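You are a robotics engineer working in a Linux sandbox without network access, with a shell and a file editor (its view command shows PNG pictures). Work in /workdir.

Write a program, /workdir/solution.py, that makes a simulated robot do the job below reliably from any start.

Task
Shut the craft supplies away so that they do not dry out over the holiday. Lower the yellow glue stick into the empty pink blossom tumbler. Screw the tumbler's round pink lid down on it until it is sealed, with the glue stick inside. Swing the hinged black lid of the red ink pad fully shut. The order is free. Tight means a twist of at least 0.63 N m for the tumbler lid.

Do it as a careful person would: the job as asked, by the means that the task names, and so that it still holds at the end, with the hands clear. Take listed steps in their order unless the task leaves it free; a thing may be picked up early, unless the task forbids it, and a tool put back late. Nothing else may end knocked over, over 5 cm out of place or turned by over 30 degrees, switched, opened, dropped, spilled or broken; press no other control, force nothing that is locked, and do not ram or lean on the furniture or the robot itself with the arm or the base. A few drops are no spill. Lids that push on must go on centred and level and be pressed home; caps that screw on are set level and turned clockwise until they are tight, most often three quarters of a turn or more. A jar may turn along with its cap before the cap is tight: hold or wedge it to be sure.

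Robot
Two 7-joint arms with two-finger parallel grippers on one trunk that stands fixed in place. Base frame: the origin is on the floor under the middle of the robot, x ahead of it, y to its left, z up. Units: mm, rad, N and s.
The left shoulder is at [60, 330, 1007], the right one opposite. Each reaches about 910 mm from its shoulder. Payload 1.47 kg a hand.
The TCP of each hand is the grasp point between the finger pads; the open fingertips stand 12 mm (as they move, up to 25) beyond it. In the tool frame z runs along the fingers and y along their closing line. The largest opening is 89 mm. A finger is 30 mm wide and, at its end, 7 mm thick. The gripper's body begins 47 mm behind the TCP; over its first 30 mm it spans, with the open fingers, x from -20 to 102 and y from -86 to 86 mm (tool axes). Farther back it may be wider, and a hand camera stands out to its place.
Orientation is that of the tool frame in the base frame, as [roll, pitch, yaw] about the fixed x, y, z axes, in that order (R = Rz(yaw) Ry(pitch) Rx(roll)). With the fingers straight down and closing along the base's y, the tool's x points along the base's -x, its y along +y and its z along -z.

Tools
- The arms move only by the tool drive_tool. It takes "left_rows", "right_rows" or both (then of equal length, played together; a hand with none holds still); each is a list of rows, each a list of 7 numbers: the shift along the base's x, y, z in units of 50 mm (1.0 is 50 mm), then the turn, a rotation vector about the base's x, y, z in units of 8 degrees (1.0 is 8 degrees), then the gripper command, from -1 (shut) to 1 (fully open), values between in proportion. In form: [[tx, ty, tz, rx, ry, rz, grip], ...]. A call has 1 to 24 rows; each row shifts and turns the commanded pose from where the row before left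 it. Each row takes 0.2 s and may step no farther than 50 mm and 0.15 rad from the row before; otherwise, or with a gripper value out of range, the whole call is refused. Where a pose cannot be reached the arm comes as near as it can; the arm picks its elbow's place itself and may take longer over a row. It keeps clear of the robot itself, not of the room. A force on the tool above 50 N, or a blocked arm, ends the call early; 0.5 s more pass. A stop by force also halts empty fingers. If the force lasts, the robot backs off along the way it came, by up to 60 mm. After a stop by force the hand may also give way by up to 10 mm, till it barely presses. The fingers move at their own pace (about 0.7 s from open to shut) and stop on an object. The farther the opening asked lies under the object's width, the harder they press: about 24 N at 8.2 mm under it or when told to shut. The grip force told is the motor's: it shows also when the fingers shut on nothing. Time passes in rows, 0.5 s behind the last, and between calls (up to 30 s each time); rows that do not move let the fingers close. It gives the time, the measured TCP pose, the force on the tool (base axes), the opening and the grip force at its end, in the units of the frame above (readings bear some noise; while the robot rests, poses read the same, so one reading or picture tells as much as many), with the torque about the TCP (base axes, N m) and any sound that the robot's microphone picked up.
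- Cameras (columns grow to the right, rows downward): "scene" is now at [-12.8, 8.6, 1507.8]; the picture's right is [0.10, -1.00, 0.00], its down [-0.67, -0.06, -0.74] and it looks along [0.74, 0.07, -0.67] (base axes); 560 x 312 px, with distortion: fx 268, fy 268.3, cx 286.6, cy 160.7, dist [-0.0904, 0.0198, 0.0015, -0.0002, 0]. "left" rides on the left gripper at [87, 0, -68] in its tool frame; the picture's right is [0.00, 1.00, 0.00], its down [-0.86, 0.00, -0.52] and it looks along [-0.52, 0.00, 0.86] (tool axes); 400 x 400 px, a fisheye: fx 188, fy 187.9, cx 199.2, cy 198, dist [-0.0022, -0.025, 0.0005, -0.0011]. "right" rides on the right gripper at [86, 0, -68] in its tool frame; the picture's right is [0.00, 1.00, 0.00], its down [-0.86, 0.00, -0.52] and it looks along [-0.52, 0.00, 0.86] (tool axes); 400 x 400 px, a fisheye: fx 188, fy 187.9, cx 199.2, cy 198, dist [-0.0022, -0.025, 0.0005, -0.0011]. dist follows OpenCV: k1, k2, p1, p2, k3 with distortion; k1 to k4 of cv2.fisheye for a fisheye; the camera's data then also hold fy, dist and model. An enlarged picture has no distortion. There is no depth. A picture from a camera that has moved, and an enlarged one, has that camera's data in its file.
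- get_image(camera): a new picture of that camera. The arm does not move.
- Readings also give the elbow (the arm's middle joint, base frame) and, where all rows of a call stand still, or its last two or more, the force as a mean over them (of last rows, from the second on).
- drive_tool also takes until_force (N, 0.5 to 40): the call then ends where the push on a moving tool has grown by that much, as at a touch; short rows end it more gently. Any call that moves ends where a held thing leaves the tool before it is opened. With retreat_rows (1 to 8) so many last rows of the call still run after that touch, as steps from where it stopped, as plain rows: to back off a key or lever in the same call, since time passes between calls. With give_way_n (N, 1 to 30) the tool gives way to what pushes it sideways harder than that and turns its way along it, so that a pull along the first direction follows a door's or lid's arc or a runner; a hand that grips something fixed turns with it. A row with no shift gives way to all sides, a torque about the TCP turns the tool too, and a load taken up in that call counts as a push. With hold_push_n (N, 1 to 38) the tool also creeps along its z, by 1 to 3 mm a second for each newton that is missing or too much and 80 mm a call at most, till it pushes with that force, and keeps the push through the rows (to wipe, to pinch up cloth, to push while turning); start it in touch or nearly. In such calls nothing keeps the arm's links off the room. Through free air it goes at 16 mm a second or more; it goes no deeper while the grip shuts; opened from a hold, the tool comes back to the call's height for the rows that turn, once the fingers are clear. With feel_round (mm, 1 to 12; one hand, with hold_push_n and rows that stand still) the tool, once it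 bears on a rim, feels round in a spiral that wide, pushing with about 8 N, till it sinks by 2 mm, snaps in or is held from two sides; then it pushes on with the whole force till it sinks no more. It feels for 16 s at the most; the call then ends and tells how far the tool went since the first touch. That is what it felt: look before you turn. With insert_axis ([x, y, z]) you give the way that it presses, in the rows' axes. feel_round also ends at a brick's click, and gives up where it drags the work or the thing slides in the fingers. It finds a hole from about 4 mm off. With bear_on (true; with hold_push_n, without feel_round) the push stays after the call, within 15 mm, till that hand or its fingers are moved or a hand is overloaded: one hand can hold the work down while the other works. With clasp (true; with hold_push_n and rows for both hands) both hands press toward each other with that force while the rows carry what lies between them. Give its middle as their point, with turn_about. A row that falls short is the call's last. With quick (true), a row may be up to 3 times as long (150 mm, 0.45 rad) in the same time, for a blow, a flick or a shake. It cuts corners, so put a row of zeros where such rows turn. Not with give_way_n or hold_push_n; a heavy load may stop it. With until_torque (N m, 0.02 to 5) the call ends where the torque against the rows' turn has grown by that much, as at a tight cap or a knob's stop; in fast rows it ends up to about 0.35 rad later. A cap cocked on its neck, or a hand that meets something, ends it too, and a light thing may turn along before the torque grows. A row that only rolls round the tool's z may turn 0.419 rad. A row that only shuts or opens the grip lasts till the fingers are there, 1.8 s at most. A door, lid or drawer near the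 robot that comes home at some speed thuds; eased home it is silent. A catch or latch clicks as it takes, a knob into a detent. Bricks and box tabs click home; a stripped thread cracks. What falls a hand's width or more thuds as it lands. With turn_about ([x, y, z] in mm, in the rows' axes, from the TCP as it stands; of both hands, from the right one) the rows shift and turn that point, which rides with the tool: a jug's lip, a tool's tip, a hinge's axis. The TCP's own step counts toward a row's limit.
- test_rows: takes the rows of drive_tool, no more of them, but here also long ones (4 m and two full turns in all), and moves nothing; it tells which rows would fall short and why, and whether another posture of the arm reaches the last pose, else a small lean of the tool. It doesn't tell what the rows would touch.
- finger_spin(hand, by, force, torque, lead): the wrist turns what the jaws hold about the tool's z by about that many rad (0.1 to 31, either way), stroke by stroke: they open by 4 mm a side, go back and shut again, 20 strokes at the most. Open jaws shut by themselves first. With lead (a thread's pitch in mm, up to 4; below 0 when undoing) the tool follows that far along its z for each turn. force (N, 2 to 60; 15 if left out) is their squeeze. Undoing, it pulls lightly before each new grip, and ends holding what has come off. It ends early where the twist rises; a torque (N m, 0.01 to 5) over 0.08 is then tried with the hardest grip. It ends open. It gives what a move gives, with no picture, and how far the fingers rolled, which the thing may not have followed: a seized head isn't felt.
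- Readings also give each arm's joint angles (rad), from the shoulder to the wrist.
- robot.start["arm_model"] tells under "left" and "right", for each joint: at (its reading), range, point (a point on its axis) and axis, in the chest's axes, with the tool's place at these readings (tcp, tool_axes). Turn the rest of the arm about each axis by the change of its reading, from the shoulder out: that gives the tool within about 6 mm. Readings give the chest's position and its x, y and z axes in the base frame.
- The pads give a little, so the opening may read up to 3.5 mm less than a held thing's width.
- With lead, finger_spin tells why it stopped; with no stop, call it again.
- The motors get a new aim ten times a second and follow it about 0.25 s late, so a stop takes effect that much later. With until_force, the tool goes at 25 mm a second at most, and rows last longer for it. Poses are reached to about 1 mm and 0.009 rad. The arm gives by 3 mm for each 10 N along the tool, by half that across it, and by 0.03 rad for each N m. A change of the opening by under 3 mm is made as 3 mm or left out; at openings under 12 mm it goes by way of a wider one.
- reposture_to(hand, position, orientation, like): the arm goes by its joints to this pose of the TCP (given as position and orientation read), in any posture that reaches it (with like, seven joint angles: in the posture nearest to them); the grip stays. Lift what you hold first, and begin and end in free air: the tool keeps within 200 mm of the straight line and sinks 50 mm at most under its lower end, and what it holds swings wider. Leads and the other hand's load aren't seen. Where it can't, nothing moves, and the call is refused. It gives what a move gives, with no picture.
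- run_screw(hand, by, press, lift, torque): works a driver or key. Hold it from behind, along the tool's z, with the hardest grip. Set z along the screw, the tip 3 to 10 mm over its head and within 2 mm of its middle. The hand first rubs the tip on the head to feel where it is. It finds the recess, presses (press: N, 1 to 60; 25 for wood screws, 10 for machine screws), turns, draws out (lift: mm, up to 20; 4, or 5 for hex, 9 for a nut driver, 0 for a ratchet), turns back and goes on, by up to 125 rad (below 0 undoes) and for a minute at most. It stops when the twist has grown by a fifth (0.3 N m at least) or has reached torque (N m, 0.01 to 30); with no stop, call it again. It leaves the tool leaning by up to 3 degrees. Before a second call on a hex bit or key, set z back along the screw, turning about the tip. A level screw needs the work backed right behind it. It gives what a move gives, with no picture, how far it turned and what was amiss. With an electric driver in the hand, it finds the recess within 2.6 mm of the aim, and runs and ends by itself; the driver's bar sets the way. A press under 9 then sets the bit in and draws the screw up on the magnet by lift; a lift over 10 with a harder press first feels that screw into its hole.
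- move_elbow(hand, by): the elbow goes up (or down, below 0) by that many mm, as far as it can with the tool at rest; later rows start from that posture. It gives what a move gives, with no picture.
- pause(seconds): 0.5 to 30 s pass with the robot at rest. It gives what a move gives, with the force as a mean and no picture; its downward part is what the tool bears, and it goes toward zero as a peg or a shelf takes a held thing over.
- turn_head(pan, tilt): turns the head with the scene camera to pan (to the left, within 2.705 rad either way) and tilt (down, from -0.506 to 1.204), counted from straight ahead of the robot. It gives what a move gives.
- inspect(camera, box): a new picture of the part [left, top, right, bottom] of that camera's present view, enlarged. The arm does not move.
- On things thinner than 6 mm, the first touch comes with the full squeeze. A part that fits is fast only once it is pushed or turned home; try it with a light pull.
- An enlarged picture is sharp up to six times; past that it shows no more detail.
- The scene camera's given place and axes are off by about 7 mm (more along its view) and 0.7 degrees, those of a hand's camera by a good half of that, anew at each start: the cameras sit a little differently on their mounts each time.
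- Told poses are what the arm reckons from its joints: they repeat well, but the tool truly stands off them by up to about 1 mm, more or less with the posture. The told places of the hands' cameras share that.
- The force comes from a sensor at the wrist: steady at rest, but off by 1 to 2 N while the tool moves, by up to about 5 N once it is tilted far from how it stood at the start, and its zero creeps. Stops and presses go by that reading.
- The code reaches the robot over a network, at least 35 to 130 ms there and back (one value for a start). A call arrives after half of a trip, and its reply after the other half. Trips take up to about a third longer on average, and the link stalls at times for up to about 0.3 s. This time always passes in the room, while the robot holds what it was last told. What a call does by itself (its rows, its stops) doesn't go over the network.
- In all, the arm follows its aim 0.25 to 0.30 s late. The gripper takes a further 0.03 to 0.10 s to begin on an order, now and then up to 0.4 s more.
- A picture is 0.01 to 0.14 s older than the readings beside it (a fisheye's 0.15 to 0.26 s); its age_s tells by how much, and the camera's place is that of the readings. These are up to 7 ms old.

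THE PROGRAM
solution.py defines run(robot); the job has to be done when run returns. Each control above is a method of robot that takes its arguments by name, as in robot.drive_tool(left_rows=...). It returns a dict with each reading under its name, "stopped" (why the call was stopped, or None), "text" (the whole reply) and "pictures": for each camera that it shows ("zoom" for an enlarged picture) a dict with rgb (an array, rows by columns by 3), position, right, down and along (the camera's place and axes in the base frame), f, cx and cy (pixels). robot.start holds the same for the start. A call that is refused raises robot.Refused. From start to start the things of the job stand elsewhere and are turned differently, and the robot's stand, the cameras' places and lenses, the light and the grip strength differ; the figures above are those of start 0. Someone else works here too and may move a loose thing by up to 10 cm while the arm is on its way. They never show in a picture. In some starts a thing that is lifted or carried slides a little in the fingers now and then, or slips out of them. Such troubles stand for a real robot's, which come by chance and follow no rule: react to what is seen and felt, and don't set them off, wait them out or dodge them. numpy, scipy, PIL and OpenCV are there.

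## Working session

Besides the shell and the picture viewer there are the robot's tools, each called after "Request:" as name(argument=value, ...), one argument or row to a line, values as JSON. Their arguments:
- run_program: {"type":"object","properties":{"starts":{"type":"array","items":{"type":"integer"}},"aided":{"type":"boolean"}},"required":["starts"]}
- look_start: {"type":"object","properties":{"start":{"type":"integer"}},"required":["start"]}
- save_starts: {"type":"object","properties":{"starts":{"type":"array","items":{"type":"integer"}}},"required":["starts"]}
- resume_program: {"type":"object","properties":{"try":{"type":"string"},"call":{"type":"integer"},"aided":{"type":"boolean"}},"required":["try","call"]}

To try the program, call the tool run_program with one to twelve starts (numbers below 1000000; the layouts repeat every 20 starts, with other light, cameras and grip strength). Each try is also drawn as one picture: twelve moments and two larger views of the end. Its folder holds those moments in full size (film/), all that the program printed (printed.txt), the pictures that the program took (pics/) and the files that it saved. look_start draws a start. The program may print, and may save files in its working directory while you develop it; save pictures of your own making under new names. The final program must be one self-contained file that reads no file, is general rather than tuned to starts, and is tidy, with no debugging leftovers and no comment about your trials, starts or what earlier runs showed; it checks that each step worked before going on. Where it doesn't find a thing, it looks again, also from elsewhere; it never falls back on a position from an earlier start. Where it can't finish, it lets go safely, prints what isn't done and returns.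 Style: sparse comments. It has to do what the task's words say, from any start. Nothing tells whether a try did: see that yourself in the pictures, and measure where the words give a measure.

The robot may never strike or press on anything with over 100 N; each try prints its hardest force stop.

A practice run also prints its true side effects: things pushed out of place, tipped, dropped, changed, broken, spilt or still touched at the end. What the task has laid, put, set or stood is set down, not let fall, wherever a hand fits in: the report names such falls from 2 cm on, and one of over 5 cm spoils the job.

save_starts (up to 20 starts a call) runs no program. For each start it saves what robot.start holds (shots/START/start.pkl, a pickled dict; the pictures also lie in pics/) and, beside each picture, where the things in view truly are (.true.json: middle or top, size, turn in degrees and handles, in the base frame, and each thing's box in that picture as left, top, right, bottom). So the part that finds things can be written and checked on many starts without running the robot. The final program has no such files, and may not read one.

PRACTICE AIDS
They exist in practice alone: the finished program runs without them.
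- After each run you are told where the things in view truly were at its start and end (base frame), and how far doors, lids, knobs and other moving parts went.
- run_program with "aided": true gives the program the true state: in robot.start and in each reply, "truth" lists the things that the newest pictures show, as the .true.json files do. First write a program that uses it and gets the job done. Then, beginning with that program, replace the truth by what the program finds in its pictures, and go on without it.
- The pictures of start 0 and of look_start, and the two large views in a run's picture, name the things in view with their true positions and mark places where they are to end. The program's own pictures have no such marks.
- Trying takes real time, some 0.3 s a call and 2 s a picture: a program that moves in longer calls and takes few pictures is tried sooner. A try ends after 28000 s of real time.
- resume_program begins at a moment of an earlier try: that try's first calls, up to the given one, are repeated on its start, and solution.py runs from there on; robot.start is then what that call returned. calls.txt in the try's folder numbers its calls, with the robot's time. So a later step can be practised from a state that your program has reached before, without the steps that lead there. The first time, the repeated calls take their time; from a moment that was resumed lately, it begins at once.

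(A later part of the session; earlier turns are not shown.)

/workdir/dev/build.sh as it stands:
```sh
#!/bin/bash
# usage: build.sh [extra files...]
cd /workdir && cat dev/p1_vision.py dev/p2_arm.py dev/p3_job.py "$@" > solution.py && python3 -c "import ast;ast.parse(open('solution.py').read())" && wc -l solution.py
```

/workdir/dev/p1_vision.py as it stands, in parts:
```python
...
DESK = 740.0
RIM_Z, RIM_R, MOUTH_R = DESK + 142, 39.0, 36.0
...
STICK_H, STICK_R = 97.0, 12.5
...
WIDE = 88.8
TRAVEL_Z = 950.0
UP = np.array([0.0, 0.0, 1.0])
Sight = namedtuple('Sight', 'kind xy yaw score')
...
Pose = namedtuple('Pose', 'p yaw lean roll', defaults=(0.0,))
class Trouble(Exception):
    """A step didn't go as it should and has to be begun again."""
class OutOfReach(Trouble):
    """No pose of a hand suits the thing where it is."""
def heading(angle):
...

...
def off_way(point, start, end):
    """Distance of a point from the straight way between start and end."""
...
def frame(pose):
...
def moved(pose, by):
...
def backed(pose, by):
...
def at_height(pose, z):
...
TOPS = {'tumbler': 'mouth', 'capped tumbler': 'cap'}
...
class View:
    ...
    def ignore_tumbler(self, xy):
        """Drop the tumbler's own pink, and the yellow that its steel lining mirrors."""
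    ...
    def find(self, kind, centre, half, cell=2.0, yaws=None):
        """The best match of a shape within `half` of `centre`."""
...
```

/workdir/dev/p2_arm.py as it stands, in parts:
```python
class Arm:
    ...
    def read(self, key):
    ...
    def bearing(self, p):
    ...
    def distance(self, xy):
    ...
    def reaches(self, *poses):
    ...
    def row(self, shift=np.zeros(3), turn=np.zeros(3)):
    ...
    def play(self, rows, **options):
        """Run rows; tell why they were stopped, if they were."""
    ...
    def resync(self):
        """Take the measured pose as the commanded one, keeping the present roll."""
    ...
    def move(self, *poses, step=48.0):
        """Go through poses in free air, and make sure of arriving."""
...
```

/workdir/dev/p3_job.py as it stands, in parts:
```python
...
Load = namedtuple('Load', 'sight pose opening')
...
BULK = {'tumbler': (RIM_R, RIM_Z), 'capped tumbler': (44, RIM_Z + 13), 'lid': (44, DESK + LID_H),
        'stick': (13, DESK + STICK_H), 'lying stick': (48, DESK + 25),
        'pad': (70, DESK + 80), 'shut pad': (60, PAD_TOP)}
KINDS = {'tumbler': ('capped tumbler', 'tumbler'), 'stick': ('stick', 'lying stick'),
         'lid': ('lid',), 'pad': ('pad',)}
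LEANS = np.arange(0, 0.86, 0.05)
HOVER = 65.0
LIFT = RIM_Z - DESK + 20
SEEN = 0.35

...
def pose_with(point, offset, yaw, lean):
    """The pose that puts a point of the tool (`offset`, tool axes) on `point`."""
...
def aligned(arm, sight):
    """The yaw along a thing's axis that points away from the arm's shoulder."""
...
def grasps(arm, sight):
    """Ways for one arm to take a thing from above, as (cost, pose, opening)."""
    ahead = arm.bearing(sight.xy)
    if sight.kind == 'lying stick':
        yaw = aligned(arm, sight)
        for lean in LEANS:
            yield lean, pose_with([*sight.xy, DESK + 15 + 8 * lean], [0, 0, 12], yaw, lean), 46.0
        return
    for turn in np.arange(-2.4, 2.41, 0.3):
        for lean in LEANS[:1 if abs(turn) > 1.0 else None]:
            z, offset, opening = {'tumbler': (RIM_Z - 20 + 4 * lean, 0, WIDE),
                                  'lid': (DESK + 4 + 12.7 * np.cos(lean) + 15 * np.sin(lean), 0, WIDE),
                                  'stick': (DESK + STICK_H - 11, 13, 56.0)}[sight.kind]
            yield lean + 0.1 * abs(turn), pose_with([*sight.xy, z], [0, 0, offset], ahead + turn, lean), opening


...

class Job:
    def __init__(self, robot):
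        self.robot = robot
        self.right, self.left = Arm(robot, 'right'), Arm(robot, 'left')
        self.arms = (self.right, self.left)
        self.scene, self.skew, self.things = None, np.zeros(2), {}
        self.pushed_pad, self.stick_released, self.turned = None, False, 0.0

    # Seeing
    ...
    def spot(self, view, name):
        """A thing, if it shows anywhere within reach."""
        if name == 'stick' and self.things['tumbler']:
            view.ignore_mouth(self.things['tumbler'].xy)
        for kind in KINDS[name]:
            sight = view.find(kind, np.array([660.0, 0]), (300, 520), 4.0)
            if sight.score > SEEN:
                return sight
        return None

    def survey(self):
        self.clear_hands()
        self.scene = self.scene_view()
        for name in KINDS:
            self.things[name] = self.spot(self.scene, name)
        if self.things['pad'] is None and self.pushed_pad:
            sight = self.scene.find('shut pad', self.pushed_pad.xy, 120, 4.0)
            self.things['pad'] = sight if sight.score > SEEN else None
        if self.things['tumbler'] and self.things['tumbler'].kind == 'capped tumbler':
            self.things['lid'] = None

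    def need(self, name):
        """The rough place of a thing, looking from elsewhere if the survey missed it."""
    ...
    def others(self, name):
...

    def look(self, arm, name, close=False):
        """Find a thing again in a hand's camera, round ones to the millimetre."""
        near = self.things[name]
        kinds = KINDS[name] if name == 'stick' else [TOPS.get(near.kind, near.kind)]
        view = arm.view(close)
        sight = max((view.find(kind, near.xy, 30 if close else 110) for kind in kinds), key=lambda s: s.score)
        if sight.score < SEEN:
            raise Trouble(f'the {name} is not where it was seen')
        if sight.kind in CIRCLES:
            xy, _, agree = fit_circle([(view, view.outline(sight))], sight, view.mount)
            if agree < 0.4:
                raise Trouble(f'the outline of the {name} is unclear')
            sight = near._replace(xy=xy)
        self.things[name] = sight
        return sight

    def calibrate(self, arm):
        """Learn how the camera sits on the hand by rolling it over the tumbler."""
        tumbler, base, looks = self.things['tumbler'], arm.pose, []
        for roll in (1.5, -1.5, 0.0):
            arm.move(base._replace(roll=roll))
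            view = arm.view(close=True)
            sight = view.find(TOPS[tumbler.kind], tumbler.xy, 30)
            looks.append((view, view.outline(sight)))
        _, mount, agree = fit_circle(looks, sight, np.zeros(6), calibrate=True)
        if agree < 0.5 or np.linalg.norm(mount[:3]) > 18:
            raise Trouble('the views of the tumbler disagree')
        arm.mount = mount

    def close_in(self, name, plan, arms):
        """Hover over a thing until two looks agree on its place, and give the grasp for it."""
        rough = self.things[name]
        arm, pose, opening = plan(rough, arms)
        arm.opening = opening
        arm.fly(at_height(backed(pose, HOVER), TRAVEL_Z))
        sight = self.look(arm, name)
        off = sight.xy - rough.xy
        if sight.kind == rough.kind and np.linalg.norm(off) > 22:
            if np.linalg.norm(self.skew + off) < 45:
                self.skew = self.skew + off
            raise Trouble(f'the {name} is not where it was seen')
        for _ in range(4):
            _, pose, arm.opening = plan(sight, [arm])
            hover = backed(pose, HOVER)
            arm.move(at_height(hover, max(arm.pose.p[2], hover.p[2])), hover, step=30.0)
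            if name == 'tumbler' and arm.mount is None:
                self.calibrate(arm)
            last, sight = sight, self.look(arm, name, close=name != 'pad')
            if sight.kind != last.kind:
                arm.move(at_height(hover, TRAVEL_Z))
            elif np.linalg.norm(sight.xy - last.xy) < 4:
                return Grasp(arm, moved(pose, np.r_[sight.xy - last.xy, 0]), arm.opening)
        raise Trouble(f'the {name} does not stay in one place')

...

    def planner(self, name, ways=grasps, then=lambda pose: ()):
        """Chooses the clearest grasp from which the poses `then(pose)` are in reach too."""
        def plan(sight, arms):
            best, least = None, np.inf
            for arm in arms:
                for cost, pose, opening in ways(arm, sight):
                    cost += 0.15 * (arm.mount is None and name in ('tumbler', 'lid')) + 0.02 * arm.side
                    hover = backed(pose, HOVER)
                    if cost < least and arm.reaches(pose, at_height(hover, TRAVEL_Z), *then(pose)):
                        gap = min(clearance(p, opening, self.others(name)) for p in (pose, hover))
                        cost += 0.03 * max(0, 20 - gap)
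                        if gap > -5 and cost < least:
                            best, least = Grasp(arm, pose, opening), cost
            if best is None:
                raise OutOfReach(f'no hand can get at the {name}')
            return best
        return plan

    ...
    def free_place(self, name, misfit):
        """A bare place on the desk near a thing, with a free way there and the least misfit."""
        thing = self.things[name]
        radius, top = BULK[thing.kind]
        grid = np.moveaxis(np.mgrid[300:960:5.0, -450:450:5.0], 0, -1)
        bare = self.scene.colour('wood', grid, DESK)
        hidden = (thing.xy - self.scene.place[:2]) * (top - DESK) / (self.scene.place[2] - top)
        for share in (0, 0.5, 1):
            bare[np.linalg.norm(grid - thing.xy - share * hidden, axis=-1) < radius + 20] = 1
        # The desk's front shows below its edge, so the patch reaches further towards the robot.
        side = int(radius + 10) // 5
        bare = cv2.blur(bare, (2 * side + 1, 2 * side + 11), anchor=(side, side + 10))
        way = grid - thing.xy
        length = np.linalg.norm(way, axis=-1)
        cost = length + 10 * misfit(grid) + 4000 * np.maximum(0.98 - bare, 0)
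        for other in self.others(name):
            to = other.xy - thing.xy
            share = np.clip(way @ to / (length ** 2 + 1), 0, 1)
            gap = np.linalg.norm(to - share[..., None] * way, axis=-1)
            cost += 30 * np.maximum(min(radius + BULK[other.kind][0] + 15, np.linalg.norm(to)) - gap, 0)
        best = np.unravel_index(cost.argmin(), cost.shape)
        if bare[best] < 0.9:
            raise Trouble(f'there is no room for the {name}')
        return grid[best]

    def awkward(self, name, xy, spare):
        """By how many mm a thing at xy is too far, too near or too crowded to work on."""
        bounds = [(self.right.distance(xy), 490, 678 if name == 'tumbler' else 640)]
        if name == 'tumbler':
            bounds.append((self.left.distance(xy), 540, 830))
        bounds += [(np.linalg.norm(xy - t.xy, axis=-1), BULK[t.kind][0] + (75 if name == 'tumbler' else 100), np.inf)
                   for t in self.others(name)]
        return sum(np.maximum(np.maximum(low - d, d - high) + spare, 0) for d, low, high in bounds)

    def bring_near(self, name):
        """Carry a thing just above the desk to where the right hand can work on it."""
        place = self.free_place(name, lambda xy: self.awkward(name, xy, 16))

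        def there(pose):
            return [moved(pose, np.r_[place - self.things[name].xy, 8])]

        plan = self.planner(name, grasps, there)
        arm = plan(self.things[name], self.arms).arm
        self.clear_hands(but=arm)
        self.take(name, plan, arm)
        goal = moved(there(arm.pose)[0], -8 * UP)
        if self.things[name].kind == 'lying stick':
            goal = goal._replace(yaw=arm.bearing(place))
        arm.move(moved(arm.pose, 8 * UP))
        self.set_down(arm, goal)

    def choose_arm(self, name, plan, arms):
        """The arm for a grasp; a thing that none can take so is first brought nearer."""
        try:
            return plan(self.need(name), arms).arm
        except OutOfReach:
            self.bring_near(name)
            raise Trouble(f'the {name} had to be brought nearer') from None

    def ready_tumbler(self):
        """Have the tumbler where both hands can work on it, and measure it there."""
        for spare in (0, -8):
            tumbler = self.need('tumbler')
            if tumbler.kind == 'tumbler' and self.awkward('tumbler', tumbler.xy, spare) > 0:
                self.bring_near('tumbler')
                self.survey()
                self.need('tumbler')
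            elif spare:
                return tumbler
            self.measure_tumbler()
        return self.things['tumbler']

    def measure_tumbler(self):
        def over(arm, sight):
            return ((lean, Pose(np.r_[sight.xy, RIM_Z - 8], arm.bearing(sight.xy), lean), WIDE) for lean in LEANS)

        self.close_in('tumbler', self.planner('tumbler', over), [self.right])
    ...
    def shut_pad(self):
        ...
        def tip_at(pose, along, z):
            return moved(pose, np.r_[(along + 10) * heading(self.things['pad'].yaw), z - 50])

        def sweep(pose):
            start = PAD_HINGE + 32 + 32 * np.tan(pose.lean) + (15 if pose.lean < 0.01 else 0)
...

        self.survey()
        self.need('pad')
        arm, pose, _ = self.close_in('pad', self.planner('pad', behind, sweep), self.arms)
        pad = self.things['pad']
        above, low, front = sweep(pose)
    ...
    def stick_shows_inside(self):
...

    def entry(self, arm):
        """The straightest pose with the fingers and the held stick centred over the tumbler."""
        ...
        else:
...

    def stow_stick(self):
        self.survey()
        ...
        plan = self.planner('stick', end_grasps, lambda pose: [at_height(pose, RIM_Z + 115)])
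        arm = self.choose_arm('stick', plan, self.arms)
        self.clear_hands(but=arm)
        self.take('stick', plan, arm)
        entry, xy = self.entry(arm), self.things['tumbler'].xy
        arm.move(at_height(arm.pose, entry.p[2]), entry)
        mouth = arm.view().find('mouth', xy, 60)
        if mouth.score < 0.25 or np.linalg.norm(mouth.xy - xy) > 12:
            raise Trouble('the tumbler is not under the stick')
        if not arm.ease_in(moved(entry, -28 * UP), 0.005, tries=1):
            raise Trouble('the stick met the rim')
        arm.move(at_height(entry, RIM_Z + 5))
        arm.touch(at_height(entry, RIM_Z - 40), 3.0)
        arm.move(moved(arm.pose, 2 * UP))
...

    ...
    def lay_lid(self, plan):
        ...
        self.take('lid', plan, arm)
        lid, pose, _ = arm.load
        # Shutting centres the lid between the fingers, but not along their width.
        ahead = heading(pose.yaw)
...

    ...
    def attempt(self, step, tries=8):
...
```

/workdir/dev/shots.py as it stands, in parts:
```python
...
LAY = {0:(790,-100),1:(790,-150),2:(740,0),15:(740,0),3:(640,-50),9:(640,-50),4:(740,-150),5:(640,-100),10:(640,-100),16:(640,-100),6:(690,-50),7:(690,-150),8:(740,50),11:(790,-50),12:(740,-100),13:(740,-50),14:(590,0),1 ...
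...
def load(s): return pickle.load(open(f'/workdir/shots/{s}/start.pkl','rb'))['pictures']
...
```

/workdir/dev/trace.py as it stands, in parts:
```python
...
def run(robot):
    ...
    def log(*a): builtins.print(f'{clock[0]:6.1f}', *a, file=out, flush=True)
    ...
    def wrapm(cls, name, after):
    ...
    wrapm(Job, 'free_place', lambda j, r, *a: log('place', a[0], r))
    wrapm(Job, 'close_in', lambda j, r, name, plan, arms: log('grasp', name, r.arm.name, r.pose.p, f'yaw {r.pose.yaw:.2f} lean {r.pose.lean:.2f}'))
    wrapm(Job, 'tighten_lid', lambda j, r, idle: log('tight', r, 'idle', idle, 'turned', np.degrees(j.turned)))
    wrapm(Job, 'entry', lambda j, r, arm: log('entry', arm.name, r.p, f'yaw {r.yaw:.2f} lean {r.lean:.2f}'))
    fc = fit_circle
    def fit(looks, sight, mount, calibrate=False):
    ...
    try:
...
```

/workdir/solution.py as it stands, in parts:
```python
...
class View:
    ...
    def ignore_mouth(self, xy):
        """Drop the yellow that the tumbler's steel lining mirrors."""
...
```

```bash
cd /workdir; cat > dev/sub.py <<'E'
def sub(f,pairs):
    s=open(f).read()
    for a,b in pairs:
        assert s.count(a)==1,(f,a,s.count(a))
        s=s.replace(a,b)
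    open(f,'w').write(s)
E
python3 - <<'E'
import sys; sys.path.insert(0,'dev')
from sub import sub
sub('dev/p3_job.py',[
("""KINDS = {'tumbler': ('capped tumbler', 'tumbler'), 'stick': ('stick', 'lying stick'),
         'lid': ('lid',), 'pad': ('pad',)}
""","""FARTHEST = {'tumbler': 678, 'lid': 640, 'stick': 720}
"""),
("SEEN = 0.35","SEEN = 0.25"),
("""        self.scene, self.skew, self.things = None, np.zeros(2), {}
""","""        self.kinds = {'tumbler': ['tumbler'], 'stick': ['stick', 'lying stick'], 'lid': ['lid'], 'pad': ['pad']}
        self.scene, self.skew, self.things, self.bad_views = None, np.zeros(2), {}, []
"""),
("""        if name == 'stick' and self.things['tumbler']:
            view.ignore_mouth(self.things['tumbler'].xy)
        for kind in KINDS[name]:""","""        if name != 'tumbler' and self.things['tumbler']:
            view.ignore_tumbler(self.things['tumbler'].xy)
        for kind in self.kinds[name]:"""),
("for name in KINDS:","for name in self.kinds:"),
("""        kinds = KINDS[name] if name == 'stick' else [TOPS.get(near.kind, near.kind)]
        view = arm.view(close)
        sight = max((view.find(kind, near.xy, 30 if close else 110) for kind in kinds), key=lambda s: s.score)
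        if sight.score < SEEN:
            raise Trouble(f'the {name} is not where it was seen')
""","""        kinds = self.kinds[name] if name == 'stick' else [TOPS.get(near.kind, near.kind)]
        view = arm.view(close)
        sight = max((view.find(kind, near.xy, 60 if close else 110) for kind in kinds),
                    key=lambda s: s.score * (1.3 if s.kind == near.kind else 1))
        if sight.score < SEEN:
            raise self.bad_view(arm, name, 'is not where it was seen')
"""),
("""                raise Trouble(f'the outline of the {name} is unclear')""","""                raise self.bad_view(arm, name, 'has no clear outline')"""),
("""            raise Trouble('the views of the tumbler disagree')""","""            raise self.bad_view(arm, 'tumbler', 'looks different from side to side')"""),
("""        raise Trouble(f'the {name} does not stay in one place')""","""        raise self.bad_view(arm, name, 'does not stay in one place')"""),
("""    def look(self, arm, name, close=False):""","""    def bad_view(self, arm, name, why):
        \"\"\"Note a view that was of no use, so that the next one is taken from elsewhere.\"\"\"
        self.bad_views.append((name, arm, arm.pose))
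        return Trouble(f'the {name} {why}')

    def look(self, arm, name, close=False):"""),
("""                    hover = backed(pose, HOVER)
                    if cost < least""","""                    cost += sum(0.2 for n, a, p in self.bad_views if (n, a) == (name, arm)
                                and abs(p.yaw - pose.yaw) + 3 * abs(p.lean - pose.lean) < 0.5)
                    hover = backed(pose, HOVER)
                    if cost < least"""),
("""        way = grid - thing.xy
        length = np.linalg.norm(way, axis=-1)
        cost = length + 10 * misfit(grid) + 4000 * np.maximum(0.98 - bare, 0)
        for other in self.others(name):
            to = other.xy - thing.xy
            share = np.clip(way @ to / (length ** 2 + 1), 0, 1)
            gap = np.linalg.norm(to - share[..., None] * way, axis=-1)
            cost += 30 * np.maximum(min(radius + BULK[other.kind][0] + 15, np.linalg.norm(to)) - gap, 0)
""","""        cost = np.linalg.norm(grid - thing.xy, axis=-1) + 10 * misfit(grid) + 4000 * np.maximum(0.98 - bare, 0)
        for other in self.others(name):
            room = min(radius + BULK[other.kind][0] + 15, np.linalg.norm(other.xy - thing.xy))
            cost += 30 * np.maximum(room - off_way(other.xy, thing.xy, grid), 0)
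"""),
("""    def awkward(self, name, xy, spare):
        \"\"\"By how many mm a thing at xy is too far, too near or too crowded to work on.\"\"\"
        bounds = [(self.right.distance(xy), 490, 678 if name == 'tumbler' else 640)]
        if name == 'tumbler':
            bounds.append((self.left.distance(xy), 540, 830))
        bounds += [(np.linalg.norm(xy - t.xy, axis=-1), BULK[t.kind][0] + (75 if name == 'tumbler' else 100), np.inf)
                   for t in self.others(name)]
        return""","""    def awkward(self, name, arm, xy, spare):
        \"\"\"By how many mm a thing at xy is too far, too near or too crowded for an arm to work on.\"\"\"
        bounds = [(arm.distance(xy), 490, FARTHEST[name])]
        if name == 'tumbler':
            bounds.append((self.left.distance(xy), 540, 830))
        # A lying stick is taken from low down, so the way to it has to be free too.
        wrist = xy + (0.35 if name == 'stick' else 0) * (arm.shoulder[:2] - xy)
        bounds += [(off_way(t.xy, wrist, xy), BULK[t.kind][0] + (100 if name == 'lid' else 75), np.inf)
                   for t in self.others(name)]
        return"""),
("""    def bring_near(self, name):
        \"\"\"Carry a thing just above the desk to where the right hand can work on it.\"\"\"
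        place = self.free_place(name, lambda xy: self.awkward(name, xy, 16))

        def there(pose):
            return [moved(pose, np.r_[place - self.things[name].xy, 8])]

        plan = self.planner(name, grasps, there)
        arm = plan(self.things[name], self.arms).arm
        self.clear_hands(but=arm)
        self.take(name, plan, arm)
        goal = moved(there(arm.pose)[0], -8 * UP)
        if self.things[name].kind == 'lying stick':
            goal = goal._replace(yaw=arm.bearing(place))
        arm.move(moved(arm.pose, 8 * UP))
        self.set_down(arm, goal)
""","""    def plan_shift(self, name, worker):
        \"\"\"A planner for taking a thing to where an arm can work on it, and the pose that sets it there.\"\"\"
        place = self.free_place(name, lambda xy: self.awkward(name, worker, xy, 16))

        def there(pose):
            pose = moved(pose, np.r_[place - self.things[name].xy, 0])
            return pose._replace(yaw=worker.bearing(place)) if self.things[name].kind == 'lying stick' else pose

        return self.planner(name, grasps, lambda pose: [there(pose)]), there

    def bring_near(self, name, workers):
        \"\"\"Carry a thing just above the desk to where one of these arms can work on it.\"\"\"
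        thing = self.things[name]
        for worker in sorted(workers, key=lambda arm: arm.distance(thing.xy)):
            plan, there = self.plan_shift(name, worker)
            try:
                arm = plan(thing, self.arms).arm
            except OutOfReach:
                continue
            self.clear_hands(but=arm)
            self.take(name, plan, arm)
            goal = there(arm.pose)
            arm.move(moved(arm.pose, 8 * UP))
            return self.set_down(arm, goal)
        raise Trouble(f'no hand can shift the {name}')
"""),
("""            self.bring_near(name)
""","""            self.bring_near(name, arms)
"""),
("""self.awkward('tumbler', tumbler.xy, spare) > 0:
                self.bring_near('tumbler')""","""self.awkward('tumbler', self.right, tumbler.xy, spare) > 0:
                self.bring_near('tumbler', [self.right])"""),
("""            return ((lean, Pose(np.r_[sight.xy, RIM_Z - 8], arm.bearing(sight.xy), lean), WIDE) for lean in LEANS)
""","""            for turn in (0.0, 0.6, -0.6):
                for lean in LEANS:
                    yield lean + 0.2 * abs(turn), Pose(np.r_[sight.xy, RIM_Z - 8], arm.bearing(sight.xy) + turn, lean), WIDE
"""),
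("""        self.survey()
        self.ready_tumbler()
        if self.things['stick'] is None and (self.stick_released or self.stick_shows_inside()):
            return
""","""        self.survey()
        if self.things['stick'] is None:
            self.ready_tumbler()
            if self.things['stick'] is None and (self.stick_released or self.stick_shows_inside()):
                return
        self.need('stick')
        self.ready_tumbler()
"""),
("""        lid, pose, _ = arm.load
""","""        self.kinds['tumbler'] = ['capped tumbler', 'tumbler']
        lid, pose, _ = arm.load
"""),
])
E
cat > dev/cover.py <<'E'
"""offline: can the planner recover a lying stick anywhere?"""
import sys; sys.path.insert(0,'dev')
src=''.join(open(f'dev/{p}.py').read() for p in('p1_vision','p2_arm','p3_job')); exec(src)
from shots import LAY
from collections import Counter
from multiprocessing import Pool
cv2.setNumThreads(1)
class R: start={'chest position':[0,0,1007.]}
class Scene:
    place=np.array([0,0,1508.])
    def __init__(s,T,job): s.T=T; s.job=job
    def colour(s,n,g,z):
        d=g-s.T; m=(d[...,0]>-200)&(d[...,1]<385)
        for c,h in (([160,0],[52,74]),([150,180],[52,74]),([160,320],[50,35]),([170,-480],[110,230]),([380,0],[70,600])): m&=~(abs(d-c)<h).all(-1)
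        for t in s.job.things.values(): m&=np.linalg.norm(g-t.xy,axis=-1)>BULK[t.kind][0]*(.6 if 'stick' in t.kind else 1)
        return m.astype(np.float32)
class J(Job):
    def clear_hands(s,but=None): pass
    def survey(s): pass
    def measure_tumbler(s): return s.things['tumbler']
    def take(s,name,plan,arm):
        g=plan(s.things[name],[arm]); arm.pose=g.pose; arm.load=Load(s.things[name],g.pose,g.opening); s.name=name; arm.move=lambda *a,**k:None
    def set_down(s,arm,goal):
        t=s.things[s.name]; s.things[s.name]=t._replace(xy=t.xy+(goal.p-arm.pose.p)[:2],yaw=goal.yaw); s.moves+=s.name[0]
def one(seed):
    rng=np.random.default_rng(seed); T=np.array(LAY[seed%20],float); j=J(R); j.scene=Scene(T,j); j.moves=''
    j.things={'tumbler':Sight('tumbler',T,0,1),'stick':Sight('stick',T+[-20,120],0,1),'lid':Sight('lid',T+[-40,-150],0,1),'pad':Sight('shut pad',T+[-56,250],0,1)}
    j.right.mount=np.zeros(6); j.ready_tumbler(); j.moves=''
    while True:
        xy=T+[-20,120]+(j.things['tumbler'].xy-T-[-20,120])*rng.uniform(0,.6)+rng.normal(0,75,2); yaw=rng.uniform(-np.pi,np.pi); e=48*heading(yaw); d=xy-T
        pts=xy+np.linspace(-1,1,9)[:,None]*e
        if d[0]>-190 and d[1]<375 and all(off_way(j.things[k].xy,xy-e,xy+e)>r+12 for k,r in(('tumbler',33),('lid',43))) and not (abs(pts-T-[-56,250])<[49,69]).all(-1).any(): break
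    j.things['stick']=Sight('lying stick',xy,yaw,1); why=''
    for k in range(4):
        try:
            j.ready_tumbler()
            plan=j.planner('stick',end_grasps,lambda pose:[at_height(pose,RIM_Z+115)])
            arm=j.choose_arm('stick',plan,j.arms); j.take('stick',plan,arm); j.entry(arm); return 'ok '+j.moves,seed,xy,yaw,T
        except Trouble as t: why=str(t)
    return why+' '+j.moves,seed,xy,yaw,T
with Pool(2) as P: res=P.map(one,range(int(sys.argv[1])))
print(Counter(r[0] for r in res).most_common())
for r in [r for r in res if not r[0].startswith('ok')][:24]: print(r[0],r[1],r[2].round(),'rel',(r[2]-r[4]).round(),round(np.degrees(r[3])))
E
time python3 dev/cover.py 400
```

```text
[('ok ', 104), ('ok t', 64), ('ok s', 45), ('no hand can shift the stick ', 37), ('the stick cannot be brought over the tumbler t', 27), ('ok ts', 23), ('the stick cannot be brought over the tumbler ', 19), ('the stick had to be brought nearer ssss', 13), ('ok tt', 12), ('the stick had to be brought nearer tssss', 8), ('the stick cannot be brought over the tumbler tttttttt', 7), ('no hand can shift the stick tttttttt', 6), ('the stick cannot be brought over the tumbler tttt', 6), ('ok ttst', 5), ('ok tts', 5), ('the stick cannot be brought over the tumbler s', 4), ('ok ttstt', 3), ('no hand can shift the stick tttt', 3), ('no hand can shift the stick t', 3), ('ok tst', 2), ('the stick had to be brought nearer tsstss', 1), ('the stick had to be brought nearer tstsss', 1), ('the stick cannot be brought over the tumbler st', 1), ('ok ss', 1)]
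the stick cannot be brought over the tumbler  1 [810. -47.] rel [ 20. 103.] 162
no hand can shift the stick  3 [878.  34.] rel [238.  84.] 6
the stick cannot be brought over the tumbler t 4 [728. -83.] rel [-12.  67.] -8
the stick cannot be brought over the tumbler t 5 [530. -57.] rel [-110.   43.] -77
the stick cannot be brought over the tumbler  7 [599. -47.] rel [-91. 103.] 116
no hand can shift the stick  8 [819. 218.] rel [ 79. 168.] -87
the stick cannot be brought over the tumbler  11 [866. 150.] rel [ 76. 200.] -170
no hand can shift the stick  12 [793.  55.] rel [ 53. 155.] -115
the stick had to be brought nearer tssss 15 [748. -46.] rel [  8. -46.] -164
the stick had to be brought nearer ssss 18 [490.  -8.] rel [-100.  142.] -150
the stick had to be brought nearer ssss 19 [700. 121.] rel [ 60. 121.] -158
the stick cannot be brought over the tumbler  27 [737.  -8.] rel [ 47. 142.] -64
the stick cannot be brought over the tumbler t 29 [624.  54.] rel [-16. 104.] -85
the stick cannot be brought over the tumbler  31 [746.  34.] rel [-44.  84.] -10
the stick cannot be brought over the tumbler  32 [773.   5.] rel [ 33. 105.] -64
no hand can shift the stick  34 [476. 313.] rel [-114.  313.] 54
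no hand can shift the stick tttttttt 35 [716.   5.] rel [-24.   5.] 147
the stick cannot be brought over the tumbler t 36 [601. -13.] rel [-39.  87.] -35
the stick cannot be brought over the tumbler tttttttt 41 [ 750. -108.] rel [-40.  42.] 118
the stick cannot be brought over the tumbler  44 [726. -15.] rel [-14. 135.] 169
the stick cannot be brought over the tumbler t 45 [580. -11.] rel [-60.  89.] 112
no hand can shift the stick  48 [803. 150.] rel [ 63. 100.] 70
the stick had to be brought nearer ssss 49 [728.  62.] rel [ 88. 112.] 45
the stick cannot be brought over the tumbler t 50 [594.  14.] rel [-46. 114.] 170
real	0m11.613s
user	0m21.313s
sys	0m1.010s
```

```bash
cd /workdir; python3 - <<'E'
import sys; sys.path.insert(0,'dev')
from sub import sub
s=open('dev/p3_job.py').read()
i=s.index("    def entry(self, arm):"); j=s.index("    def stow_stick(self):")
s=s[:i]+s[j:]
s=s.replace("class Job:",'''def entry(arm, stick, grip, xy):
    """The straightest pose in reach with the fingers and the held stick centred over the tumbler at xy."""
    if stick.kind == 'stick':
        foot, axis = np.r_[stick.xy, DESK], -UP
    else:
        axis = np.r_[heading(grip.yaw), 0]
        foot = np.r_[stick.xy, DESK + STICK_R] + STICK_H / 2 * axis
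    foot, axis = (foot - grip.p) @ frame(grip) * [1, 0, 1], axis @ frame(grip)
    across = STICK_R * np.array([axis[2], 0, -axis[0]])
    outline = np.array([[-15, 0, 25], [15, 0, 25], [-15, 0, -24], [15, 0, -24], foot - across, foot + across])
    tilt, options = np.arctan2(axis[0], axis[2]), []
    for lean in np.arange(-0.35, 0.46, 0.025):
        ahead, _, up = frame(Pose(None, 0.0, lean)) @ outline.T
        for turn in np.arange(-2.4, 2.41, 0.3) if np.ptp(ahead) < 60 else ():
            yaw = arm.bearing(xy) + turn
            p = np.r_[xy - (ahead.max() + ahead.min()) / 2 * heading(yaw), RIM_Z + 16 - up[-2:].min()]
            options.append((max(abs(lean), abs(lean + tilt)) + 0.05 * abs(turn), Pose(p, yaw, lean)))
    return next((pose for _, pose in sorted(options, key=lambda o: o[0]) if arm.reaches(pose)), None)


class Job:''')
open('dev/p3_job.py','w').write(s)
sub('dev/p1_vision.py',[
("""    return Rotation.from_euler('ZYX', [pose.yaw, -pose.lean, np.pi]).as_matrix() @ \\
        Rotation.from_rotvec(pose.roll * UP).as_matrix()
""","""    return Rotation.from_euler('ZYZ', [pose.yaw, -pose.lean, -pose.roll]).as_matrix() * [1, -1, -1]
""")])
sub('dev/p3_job.py',[
("FARTHEST = {'tumbler': 678, 'lid': 640, 'stick': 720}","# How near to a shoulder and how far from it each thing is handled well.\nSPANS = {'tumbler': (490, 678), 'lid': (490, 640), 'stick': (570, 770)}"),
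("""        yaw = aligned(arm, sight)
        for lean in LEANS:
            yield lean, pose_with([*sight.xy, DESK + 15 + 8 * lean], [0, 0, 12], yaw, lean), 46.0
        return
""","""        # Jaws that come at a slant turn the stick as they shut.
        for slant in (0.0, 0.3, -0.3, 0.6, -0.6):
            for lean in LEANS:
                pose = pose_with([*sight.xy, DESK + 15 + 8 * lean], [0, 0, 12], aligned(arm, sight) + slant, lean)
                yield lean + abs(slant), pose, 46 + 55 * abs(slant)
        return
"""),
("""    def planner(self, name, ways=grasps, then=lambda pose: ()):
        \"\"\"Chooses the clearest grasp from which the poses `then(pose)` are in reach too.\"\"\"
""","""    def planner(self, name, ways=grasps, then=lambda arm, sight, pose: True):
        \"\"\"Chooses the clearest grasp after which the work can go on, as `then` tells.\"\"\"
"""),
("""arm.reaches(pose, at_height(hover, TRAVEL_Z), *then(pose)):""","""arm.reaches(pose, at_height(hover, TRAVEL_Z)) and then(arm, sight, pose):"""),
("""    def awkward(self, name, arm, xy, spare):""","""    def awkward(self, name, arm, xy, spare, ignored=None):"""),
("(arm.distance(xy), 490, FARTHEST[name])","(arm.distance(xy), *SPANS[name])"),
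("(0.35 if name == 'stick' else 0)","(0.5 if name == 'stick' else 0)"),
("""                   for t in self.others(name)]
        return sum(""","""                   for t in self.others(name) if t.kind != ignored]
        return sum("""),
("self.planner(name, grasps, lambda pose: [there(pose)]), there","self.planner(name, grasps, lambda arm, sight, pose: arm.reaches(there(pose))), there"),
("""        for worker in sorted(workers, key=lambda arm: arm.distance(thing.xy)):
""","""        for worker in workers:
"""),
("""        raise Trouble(f'no hand can shift the {name}')""","""        raise OutOfReach(f'no hand can shift the {name}')"""),
("""        try:
            return plan(self.need(name), arms).arm
        except OutOfReach:
            self.bring_near(name, arms)
            raise Trouble(f'the {name} had to be brought nearer') from None
""","""        try:
            return plan(self.need(name), arms).arm
        except OutOfReach:
            try:
                self.bring_near(name, arms)
            except OutOfReach:
                self.bring_near('tumbler', [self.right])
        raise Trouble(f'room had to be made for taking the {name}')
"""),
("tumbler.xy, spare) > 0","tumbler.xy, spare, 'lying stick') > 0"),
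("""self.planner('pad', behind, sweep), self.arms)""","""plan, self.arms)"""),
("""        self.need('pad')
""","""        self.need('pad')
        plan = self.planner('pad', behind, lambda arm, sight, pose: arm.reaches(*sweep(pose)))
"""),
("""        self.ready_tumbler()
        plan = self.planner('stick', end_grasps, lambda pose: [at_height(pose, RIM_Z + 115)])
""","""        xy = self.ready_tumbler().xy
        plan = self.planner('stick', end_grasps, lambda arm, sight, pose: (
            arm.reaches(at_height(pose, RIM_Z + 115)) and entry(arm, sight, pose, xy)))
"""),
("""        entry, xy = self.entry(arm), self.things['tumbler'].xy
        arm.move(at_height(arm.pose, entry.p[2]), entry)
""","""        over = entry(arm, arm.load.sight, arm.load.pose, xy)
        if over is None:
            raise Trouble('the stick cannot be brought over the tumbler')
        arm.move(at_height(arm.pose, over.p[2]), over)
"""),
("moved(entry, -28 * UP)","moved(over, -28 * UP)"),("at_height(entry, RIM_Z + 5)","at_height(over, RIM_Z + 5)"),("at_height(entry, RIM_Z - 40)","at_height(over, RIM_Z - 40)"),
("""lambda pose: [
            moved(pose, LIFT * UP), moved(pose, np.r_[tumbler.xy - self.things['lid'].xy, LIFT])])""",
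"""lambda arm, sight, pose: arm.reaches(
            moved(pose, LIFT * UP), moved(pose, np.r_[tumbler.xy - sight.xy, LIFT])))"""),
])
sub('dev/cover.py',[("""            j.ready_tumbler()
            plan=j.planner('stick',end_grasps,lambda pose:[at_height(pose,RIM_Z+115)])""","""            X=j.ready_tumbler().xy
            plan=j.planner('stick',end_grasps,lambda arm,sight,pose:arm.reaches(at_height(pose,RIM_Z+115)) and entry(arm,sight,pose,X))"""),("j.entry(arm); ",""),
("r[2].round(),","r[2].round(),'T',r[5].round(),'end',r[6].round(),"),("seed,xy,yaw,T\n        except","seed,xy,yaw,T\n        except"),("why+' '+j.moves,seed,xy,yaw,T","why[:14]+' '+j.moves,seed,xy,yaw,T,j.things['tumbler'].xy,j.things['stick'].xy")])
E
python3 - <<'E'
import numpy as np
from scipy.spatial.transform import Rotation as R
y,l,r=.7,.4,-1.1
print(abs(R.from_euler('ZYX',[y,-l,np.pi]).as_matrix()@R.from_rotvec([0,0,r]).as_matrix()-R.from_euler('ZYZ',[y,-l,-r]).as_matrix()*[1,-1,-1]).max())
E
time python3 dev/cover.py 400
```

```text
2.220446049250313e-16
[('ok ', 195), ('ok s', 119), ('room had to be ssss', 23), ('room had to be tttt', 16), ('ok ts', 15), ('ok ss', 13), ('ok t', 12), ('room had to be tsss', 4), ('ok ttst', 1), ('ok tttst', 1), ('ok ttt', 1)]
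room had to be ssss 2 [669.  67.] T [645. -20.] end [650. 105.] rel [-71.  67.] -147
room had to be ssss 8 [819. 218.] T [640.  20.] end [645. 150.] rel [ 79. 168.] -87
room had to be tsss 15 [748. -46.] T [635.   0.] end [760. -50.] rel [  8. -46.] -164
room had to be tsss 23 [645.  16.] T [540. -75.] end [550.  55.] rel [ 5. 66.] -139
room had to be tttt 34 [476. 313.] T [590.   0.] end [476. 313.] rel [-114.  313.] 54
room had to be tttt 35 [716.   5.] T [640. -30.] end [716.   5.] rel [-24.   5.] 147
room had to be ssss 48 [803. 150.] T [640.  20.] end [645. 150.] rel [ 63. 100.] 70
room had to be tttt 53 [755. 160.] T [665. -65.] end [755. 160.] rel [ 15. 210.] 69
room had to be ssss 55 [859. 148.] T [645. -20.] end [650. 105.] rel [119. 148.] 37
room had to be tttt 61 [ 781. -103.] T [ 690. -180.] end [ 781. -103.] rel [-9. 47.] 75
room had to be ssss 68 [761. 180.] T [640.  20.] end [645. 150.] rel [ 21. 130.] 45
room had to be tttt 69 [652. 228.] T [640. -50.] end [652. 228.] rel [ 12. 278.] 85
room had to be ssss 75 [740. 133.] T [645. -20.] end [650. 105.] rel [  0. 133.] 66
room had to be tttt 80 [933. -21.] T [ 690. -125.] end [933. -21.] rel [143.  79.] 99
room had to be ssss 95 [807. 150.] T [645. -20.] end [650. 105.] rel [ 67. 150.] 100
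room had to be ssss 102 [875. 178.] T [645. -20.] end [650. 105.] rel [135. 178.] -73
room had to be tttt 120 [799. -52.] T [ 690. -130.] end [799. -52.] rel [ 9. 48.] 55
room had to be ssss 122 [700.  60.] T [645. -20.] end [650. 105.] rel [-40.  60.] 49
room had to be tsss 128 [746.  -5.] T [635.  20.] end [645. 150.] rel [  6. -55.] -171
room had to be ssss 135 [723.  61.] T [645. -20.] end [650. 105.] rel [-17.  61.] 175
room had to be ssss 148 [777. 228.] T [640.  20.] end [645. 150.] rel [ 37. 178.] -82
room had to be tttt 160 [ 773. -100.] T [ 690. -130.] end [ 773. -100.] rel [-17.   0.] 51
room had to be ssss 182 [797. 226.] T [645. -20.] end [650. 105.] rel [ 57. 226.] -73
room had to be tsss 194 [644.  46.] T [515. -10.] end [495. 105.] rel [54. 46.] -7
real	0m9.332s
user	0m17.369s
sys	0m0.802s
```

```bash
cd /workdir; python3 - <<'E'
import sys; sys.path.insert(0,'dev')
from sub import sub
s=open('dev/p3_job.py').read()
i=s.index("    def plan_shift("); j=s.index("    def choose_arm(")
s=s[:i]+'''    def bring_near(self, name, workers):
        """Carry a thing just above the desk to where one of these arms can work on it."""
        place = self.free_place(name, lambda xy: np.min([self.awkward(name, a, xy, 16) for a in workers], axis=0))
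        worker = min(workers, key=lambda a: self.awkward(name, a, place, 16))

        def there(sight, pose):
            pose = moved(pose, np.r_[place - sight.xy, 0])
            return pose._replace(yaw=worker.bearing(place)) if sight.kind == 'lying stick' else pose

        plan = self.planner(name, grasps, lambda arm, sight, pose: arm.reaches(there(sight, pose)))
        arm = plan(self.things[name], self.arms).arm
        self.clear_hands(but=arm)
        self.take(name, plan, arm)
        goal = there(self.things[name], arm.pose)
        arm.move(moved(arm.pose, 8 * UP))
        self.set_down(arm, goal)

'''+s[j:]
open('dev/p3_job.py','w').write(s)
sub('dev/p3_job.py',[("""        if name == 'tumbler':
            bounds.append((self.left.distance(xy), 540, 830))
""","""        if name == 'tumbler':
            bounds.append((self.left.distance(xy), 540, 830))
        else:
            bounds.append((arm.distance(self.things['tumbler'].xy), 0, 720))
""")])
E
time python3 dev/cover.py 400
```

```text
[('ok ', 195), ('ok s', 143), ('room had to be tttt', 18), ('ok ts', 16), ('ok ss', 12), ('ok t', 12), ('ok ttstt', 1), ('room had to be tsss', 1), ('ok tttst', 1), ('ok ttt', 1)]
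room had to be tttt 15 [748. -46.] T [635.   0.] end [748. -46.] rel [  8. -46.] -164
room had to be tttt 34 [476. 313.] T [590.   0.] end [476. 313.] rel [-114.  313.] 54
room had to be tttt 35 [716.   5.] T [640. -30.] end [716.   5.] rel [-24.   5.] 147
room had to be tttt 53 [755. 160.] T [665. -65.] end [755. 160.] rel [ 15. 210.] 69
room had to be tttt 61 [ 781. -103.] T [ 690. -180.] end [ 781. -103.] rel [-9. 47.] 75
room had to be tttt 69 [652. 228.] T [640. -50.] end [652. 228.] rel [ 12. 278.] 85
room had to be tttt 80 [933. -21.] T [ 690. -125.] end [933. -21.] rel [143.  79.] 99
room had to be tsss 117 [722. -52.] T [595.   5.] end [740.  45.] rel [ 32. -52.] -50
room had to be tttt 120 [799. -52.] T [ 690. -130.] end [799. -52.] rel [ 9. 48.] 55
room had to be tttt 128 [746.  -5.] T [635.  20.] end [746.  -5.] rel [  6. -55.] -171
room had to be tttt 160 [ 773. -100.] T [ 690. -130.] end [ 773. -100.] rel [-17.   0.] 51
room had to be tttt 231 [967.  32.] T [690. -80.] end [967.  32.] rel [177.  82.] -33
room had to be tttt 280 [859. -83.] T [ 690. -125.] end [859. -83.] rel [69. 17.] 97
room had to be tttt 281 [ 782. -134.] T [ 690. -180.] end [ 782. -134.] rel [-8. 16.] -8
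room had to be tttt 300 [723. -78.] T [ 690. -130.] end [723. -78.] rel [-67.  22.] -16
room had to be tttt 324 [922.  -8.] T [ 700. -165.] end [922.  -8.] rel [182. 142.] -68
room had to be tttt 333 [852. -58.] T [665. -65.] end [852. -58.] rel [112.  -8.] 110
room had to be tttt 361 [ 786. -104.] T [ 690. -180.] end [ 786. -104.] rel [-4. 46.] -102
room had to be tttt 381 [ 684. -110.] T [ 690. -185.] end [ 684. -110.] rel [-106.   40.] 35
real	0m8.130s
user	0m15.140s
sys	0m0.612s
```

```bash
cd /workdir; python3 - <<'E'
import sys; sys.path.insert(0,'dev')
from sub import sub
sub('dev/trace.py',[("    wrapm(Job, 'entry', lambda j, r, arm: log('entry', arm.name, r.p, f'yaw {r.yaw:.2f} lean {r.lean:.2f}'))\n",""),
("f'yaw {r.pose.yaw:.2f} lean {r.pose.lean:.2f}'","f'yaw {r.pose.yaw:.2f} lean {r.pose.lean:.2f} open {r.opening:.0f}'")])
E
cat > dev/m3.py <<'E'

def MAIN(robot):
    import sys
    job = Job(robot); rng = np.random.default_rng(int(robot.start['right_position'][2] * 10 + robot.start['left_position'][0] * 7))
    job.attempt(job.shut_pad)
    drops = [0]
    take0 = Job.take
    def take(self, name, plan, arm):
        take0(self, name, plan, arm)
        if sys._getframe(1).f_code.co_name != 'stow_stick' or drops[0] >= 2: return
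        drops[0] += 1
        e = entry(arm, arm.load.sight, arm.load.pose, self.things['tumbler'].xy)
        up = at_height(arm.pose, e.p[2])
        rows = arm.rows(arm.pose, up, 48.0) + [arm.row()] + arm.rows(up, e, 48.0)
        k = int(rng.integers(1, min(len(rows), 6)))
        for r in rows[k:]: r[6] = 0.0
        LOG('DROP at row', k, 'of', len(rows))
        arm.opening = 44.0; arm.load = None
        arm.play(rows); arm.resync()
        raise Trouble('dropped on purpose')
    Job.take = take
    print(job.attempt(job.stow_stick, 10)); job.survey()
E
cat > dev/ls.sh <<'E'
#!/bin/bash
# stick story of each try
for r in /workdir/runs/$1*; do echo "== $(basename $r)"; grep -E "PRINT|place|grasp stick|survey|Trace|Error" $r/log.txt | sed -E 's/survey (tumbler [^s]*)s=[^|]*\| (lying stick [^|]*|stick [^|]*|None )\|.*truestick(.*)/\2 \3/; s/ +/ /g' | cut -c1-130 | awk '{k=$0; sub(/^ *[0-9.]+ /,"",k); if(!(k in seen)){print; seen[k]=1}}' | grep -v "^ *[0-9.]* stick \|dropped on" | head -${2:-16}; done
E
chmod +x dev/ls.sh; dev/build.sh dev/trace.py dev/m3.py
```

```text
1070 solution.py
```

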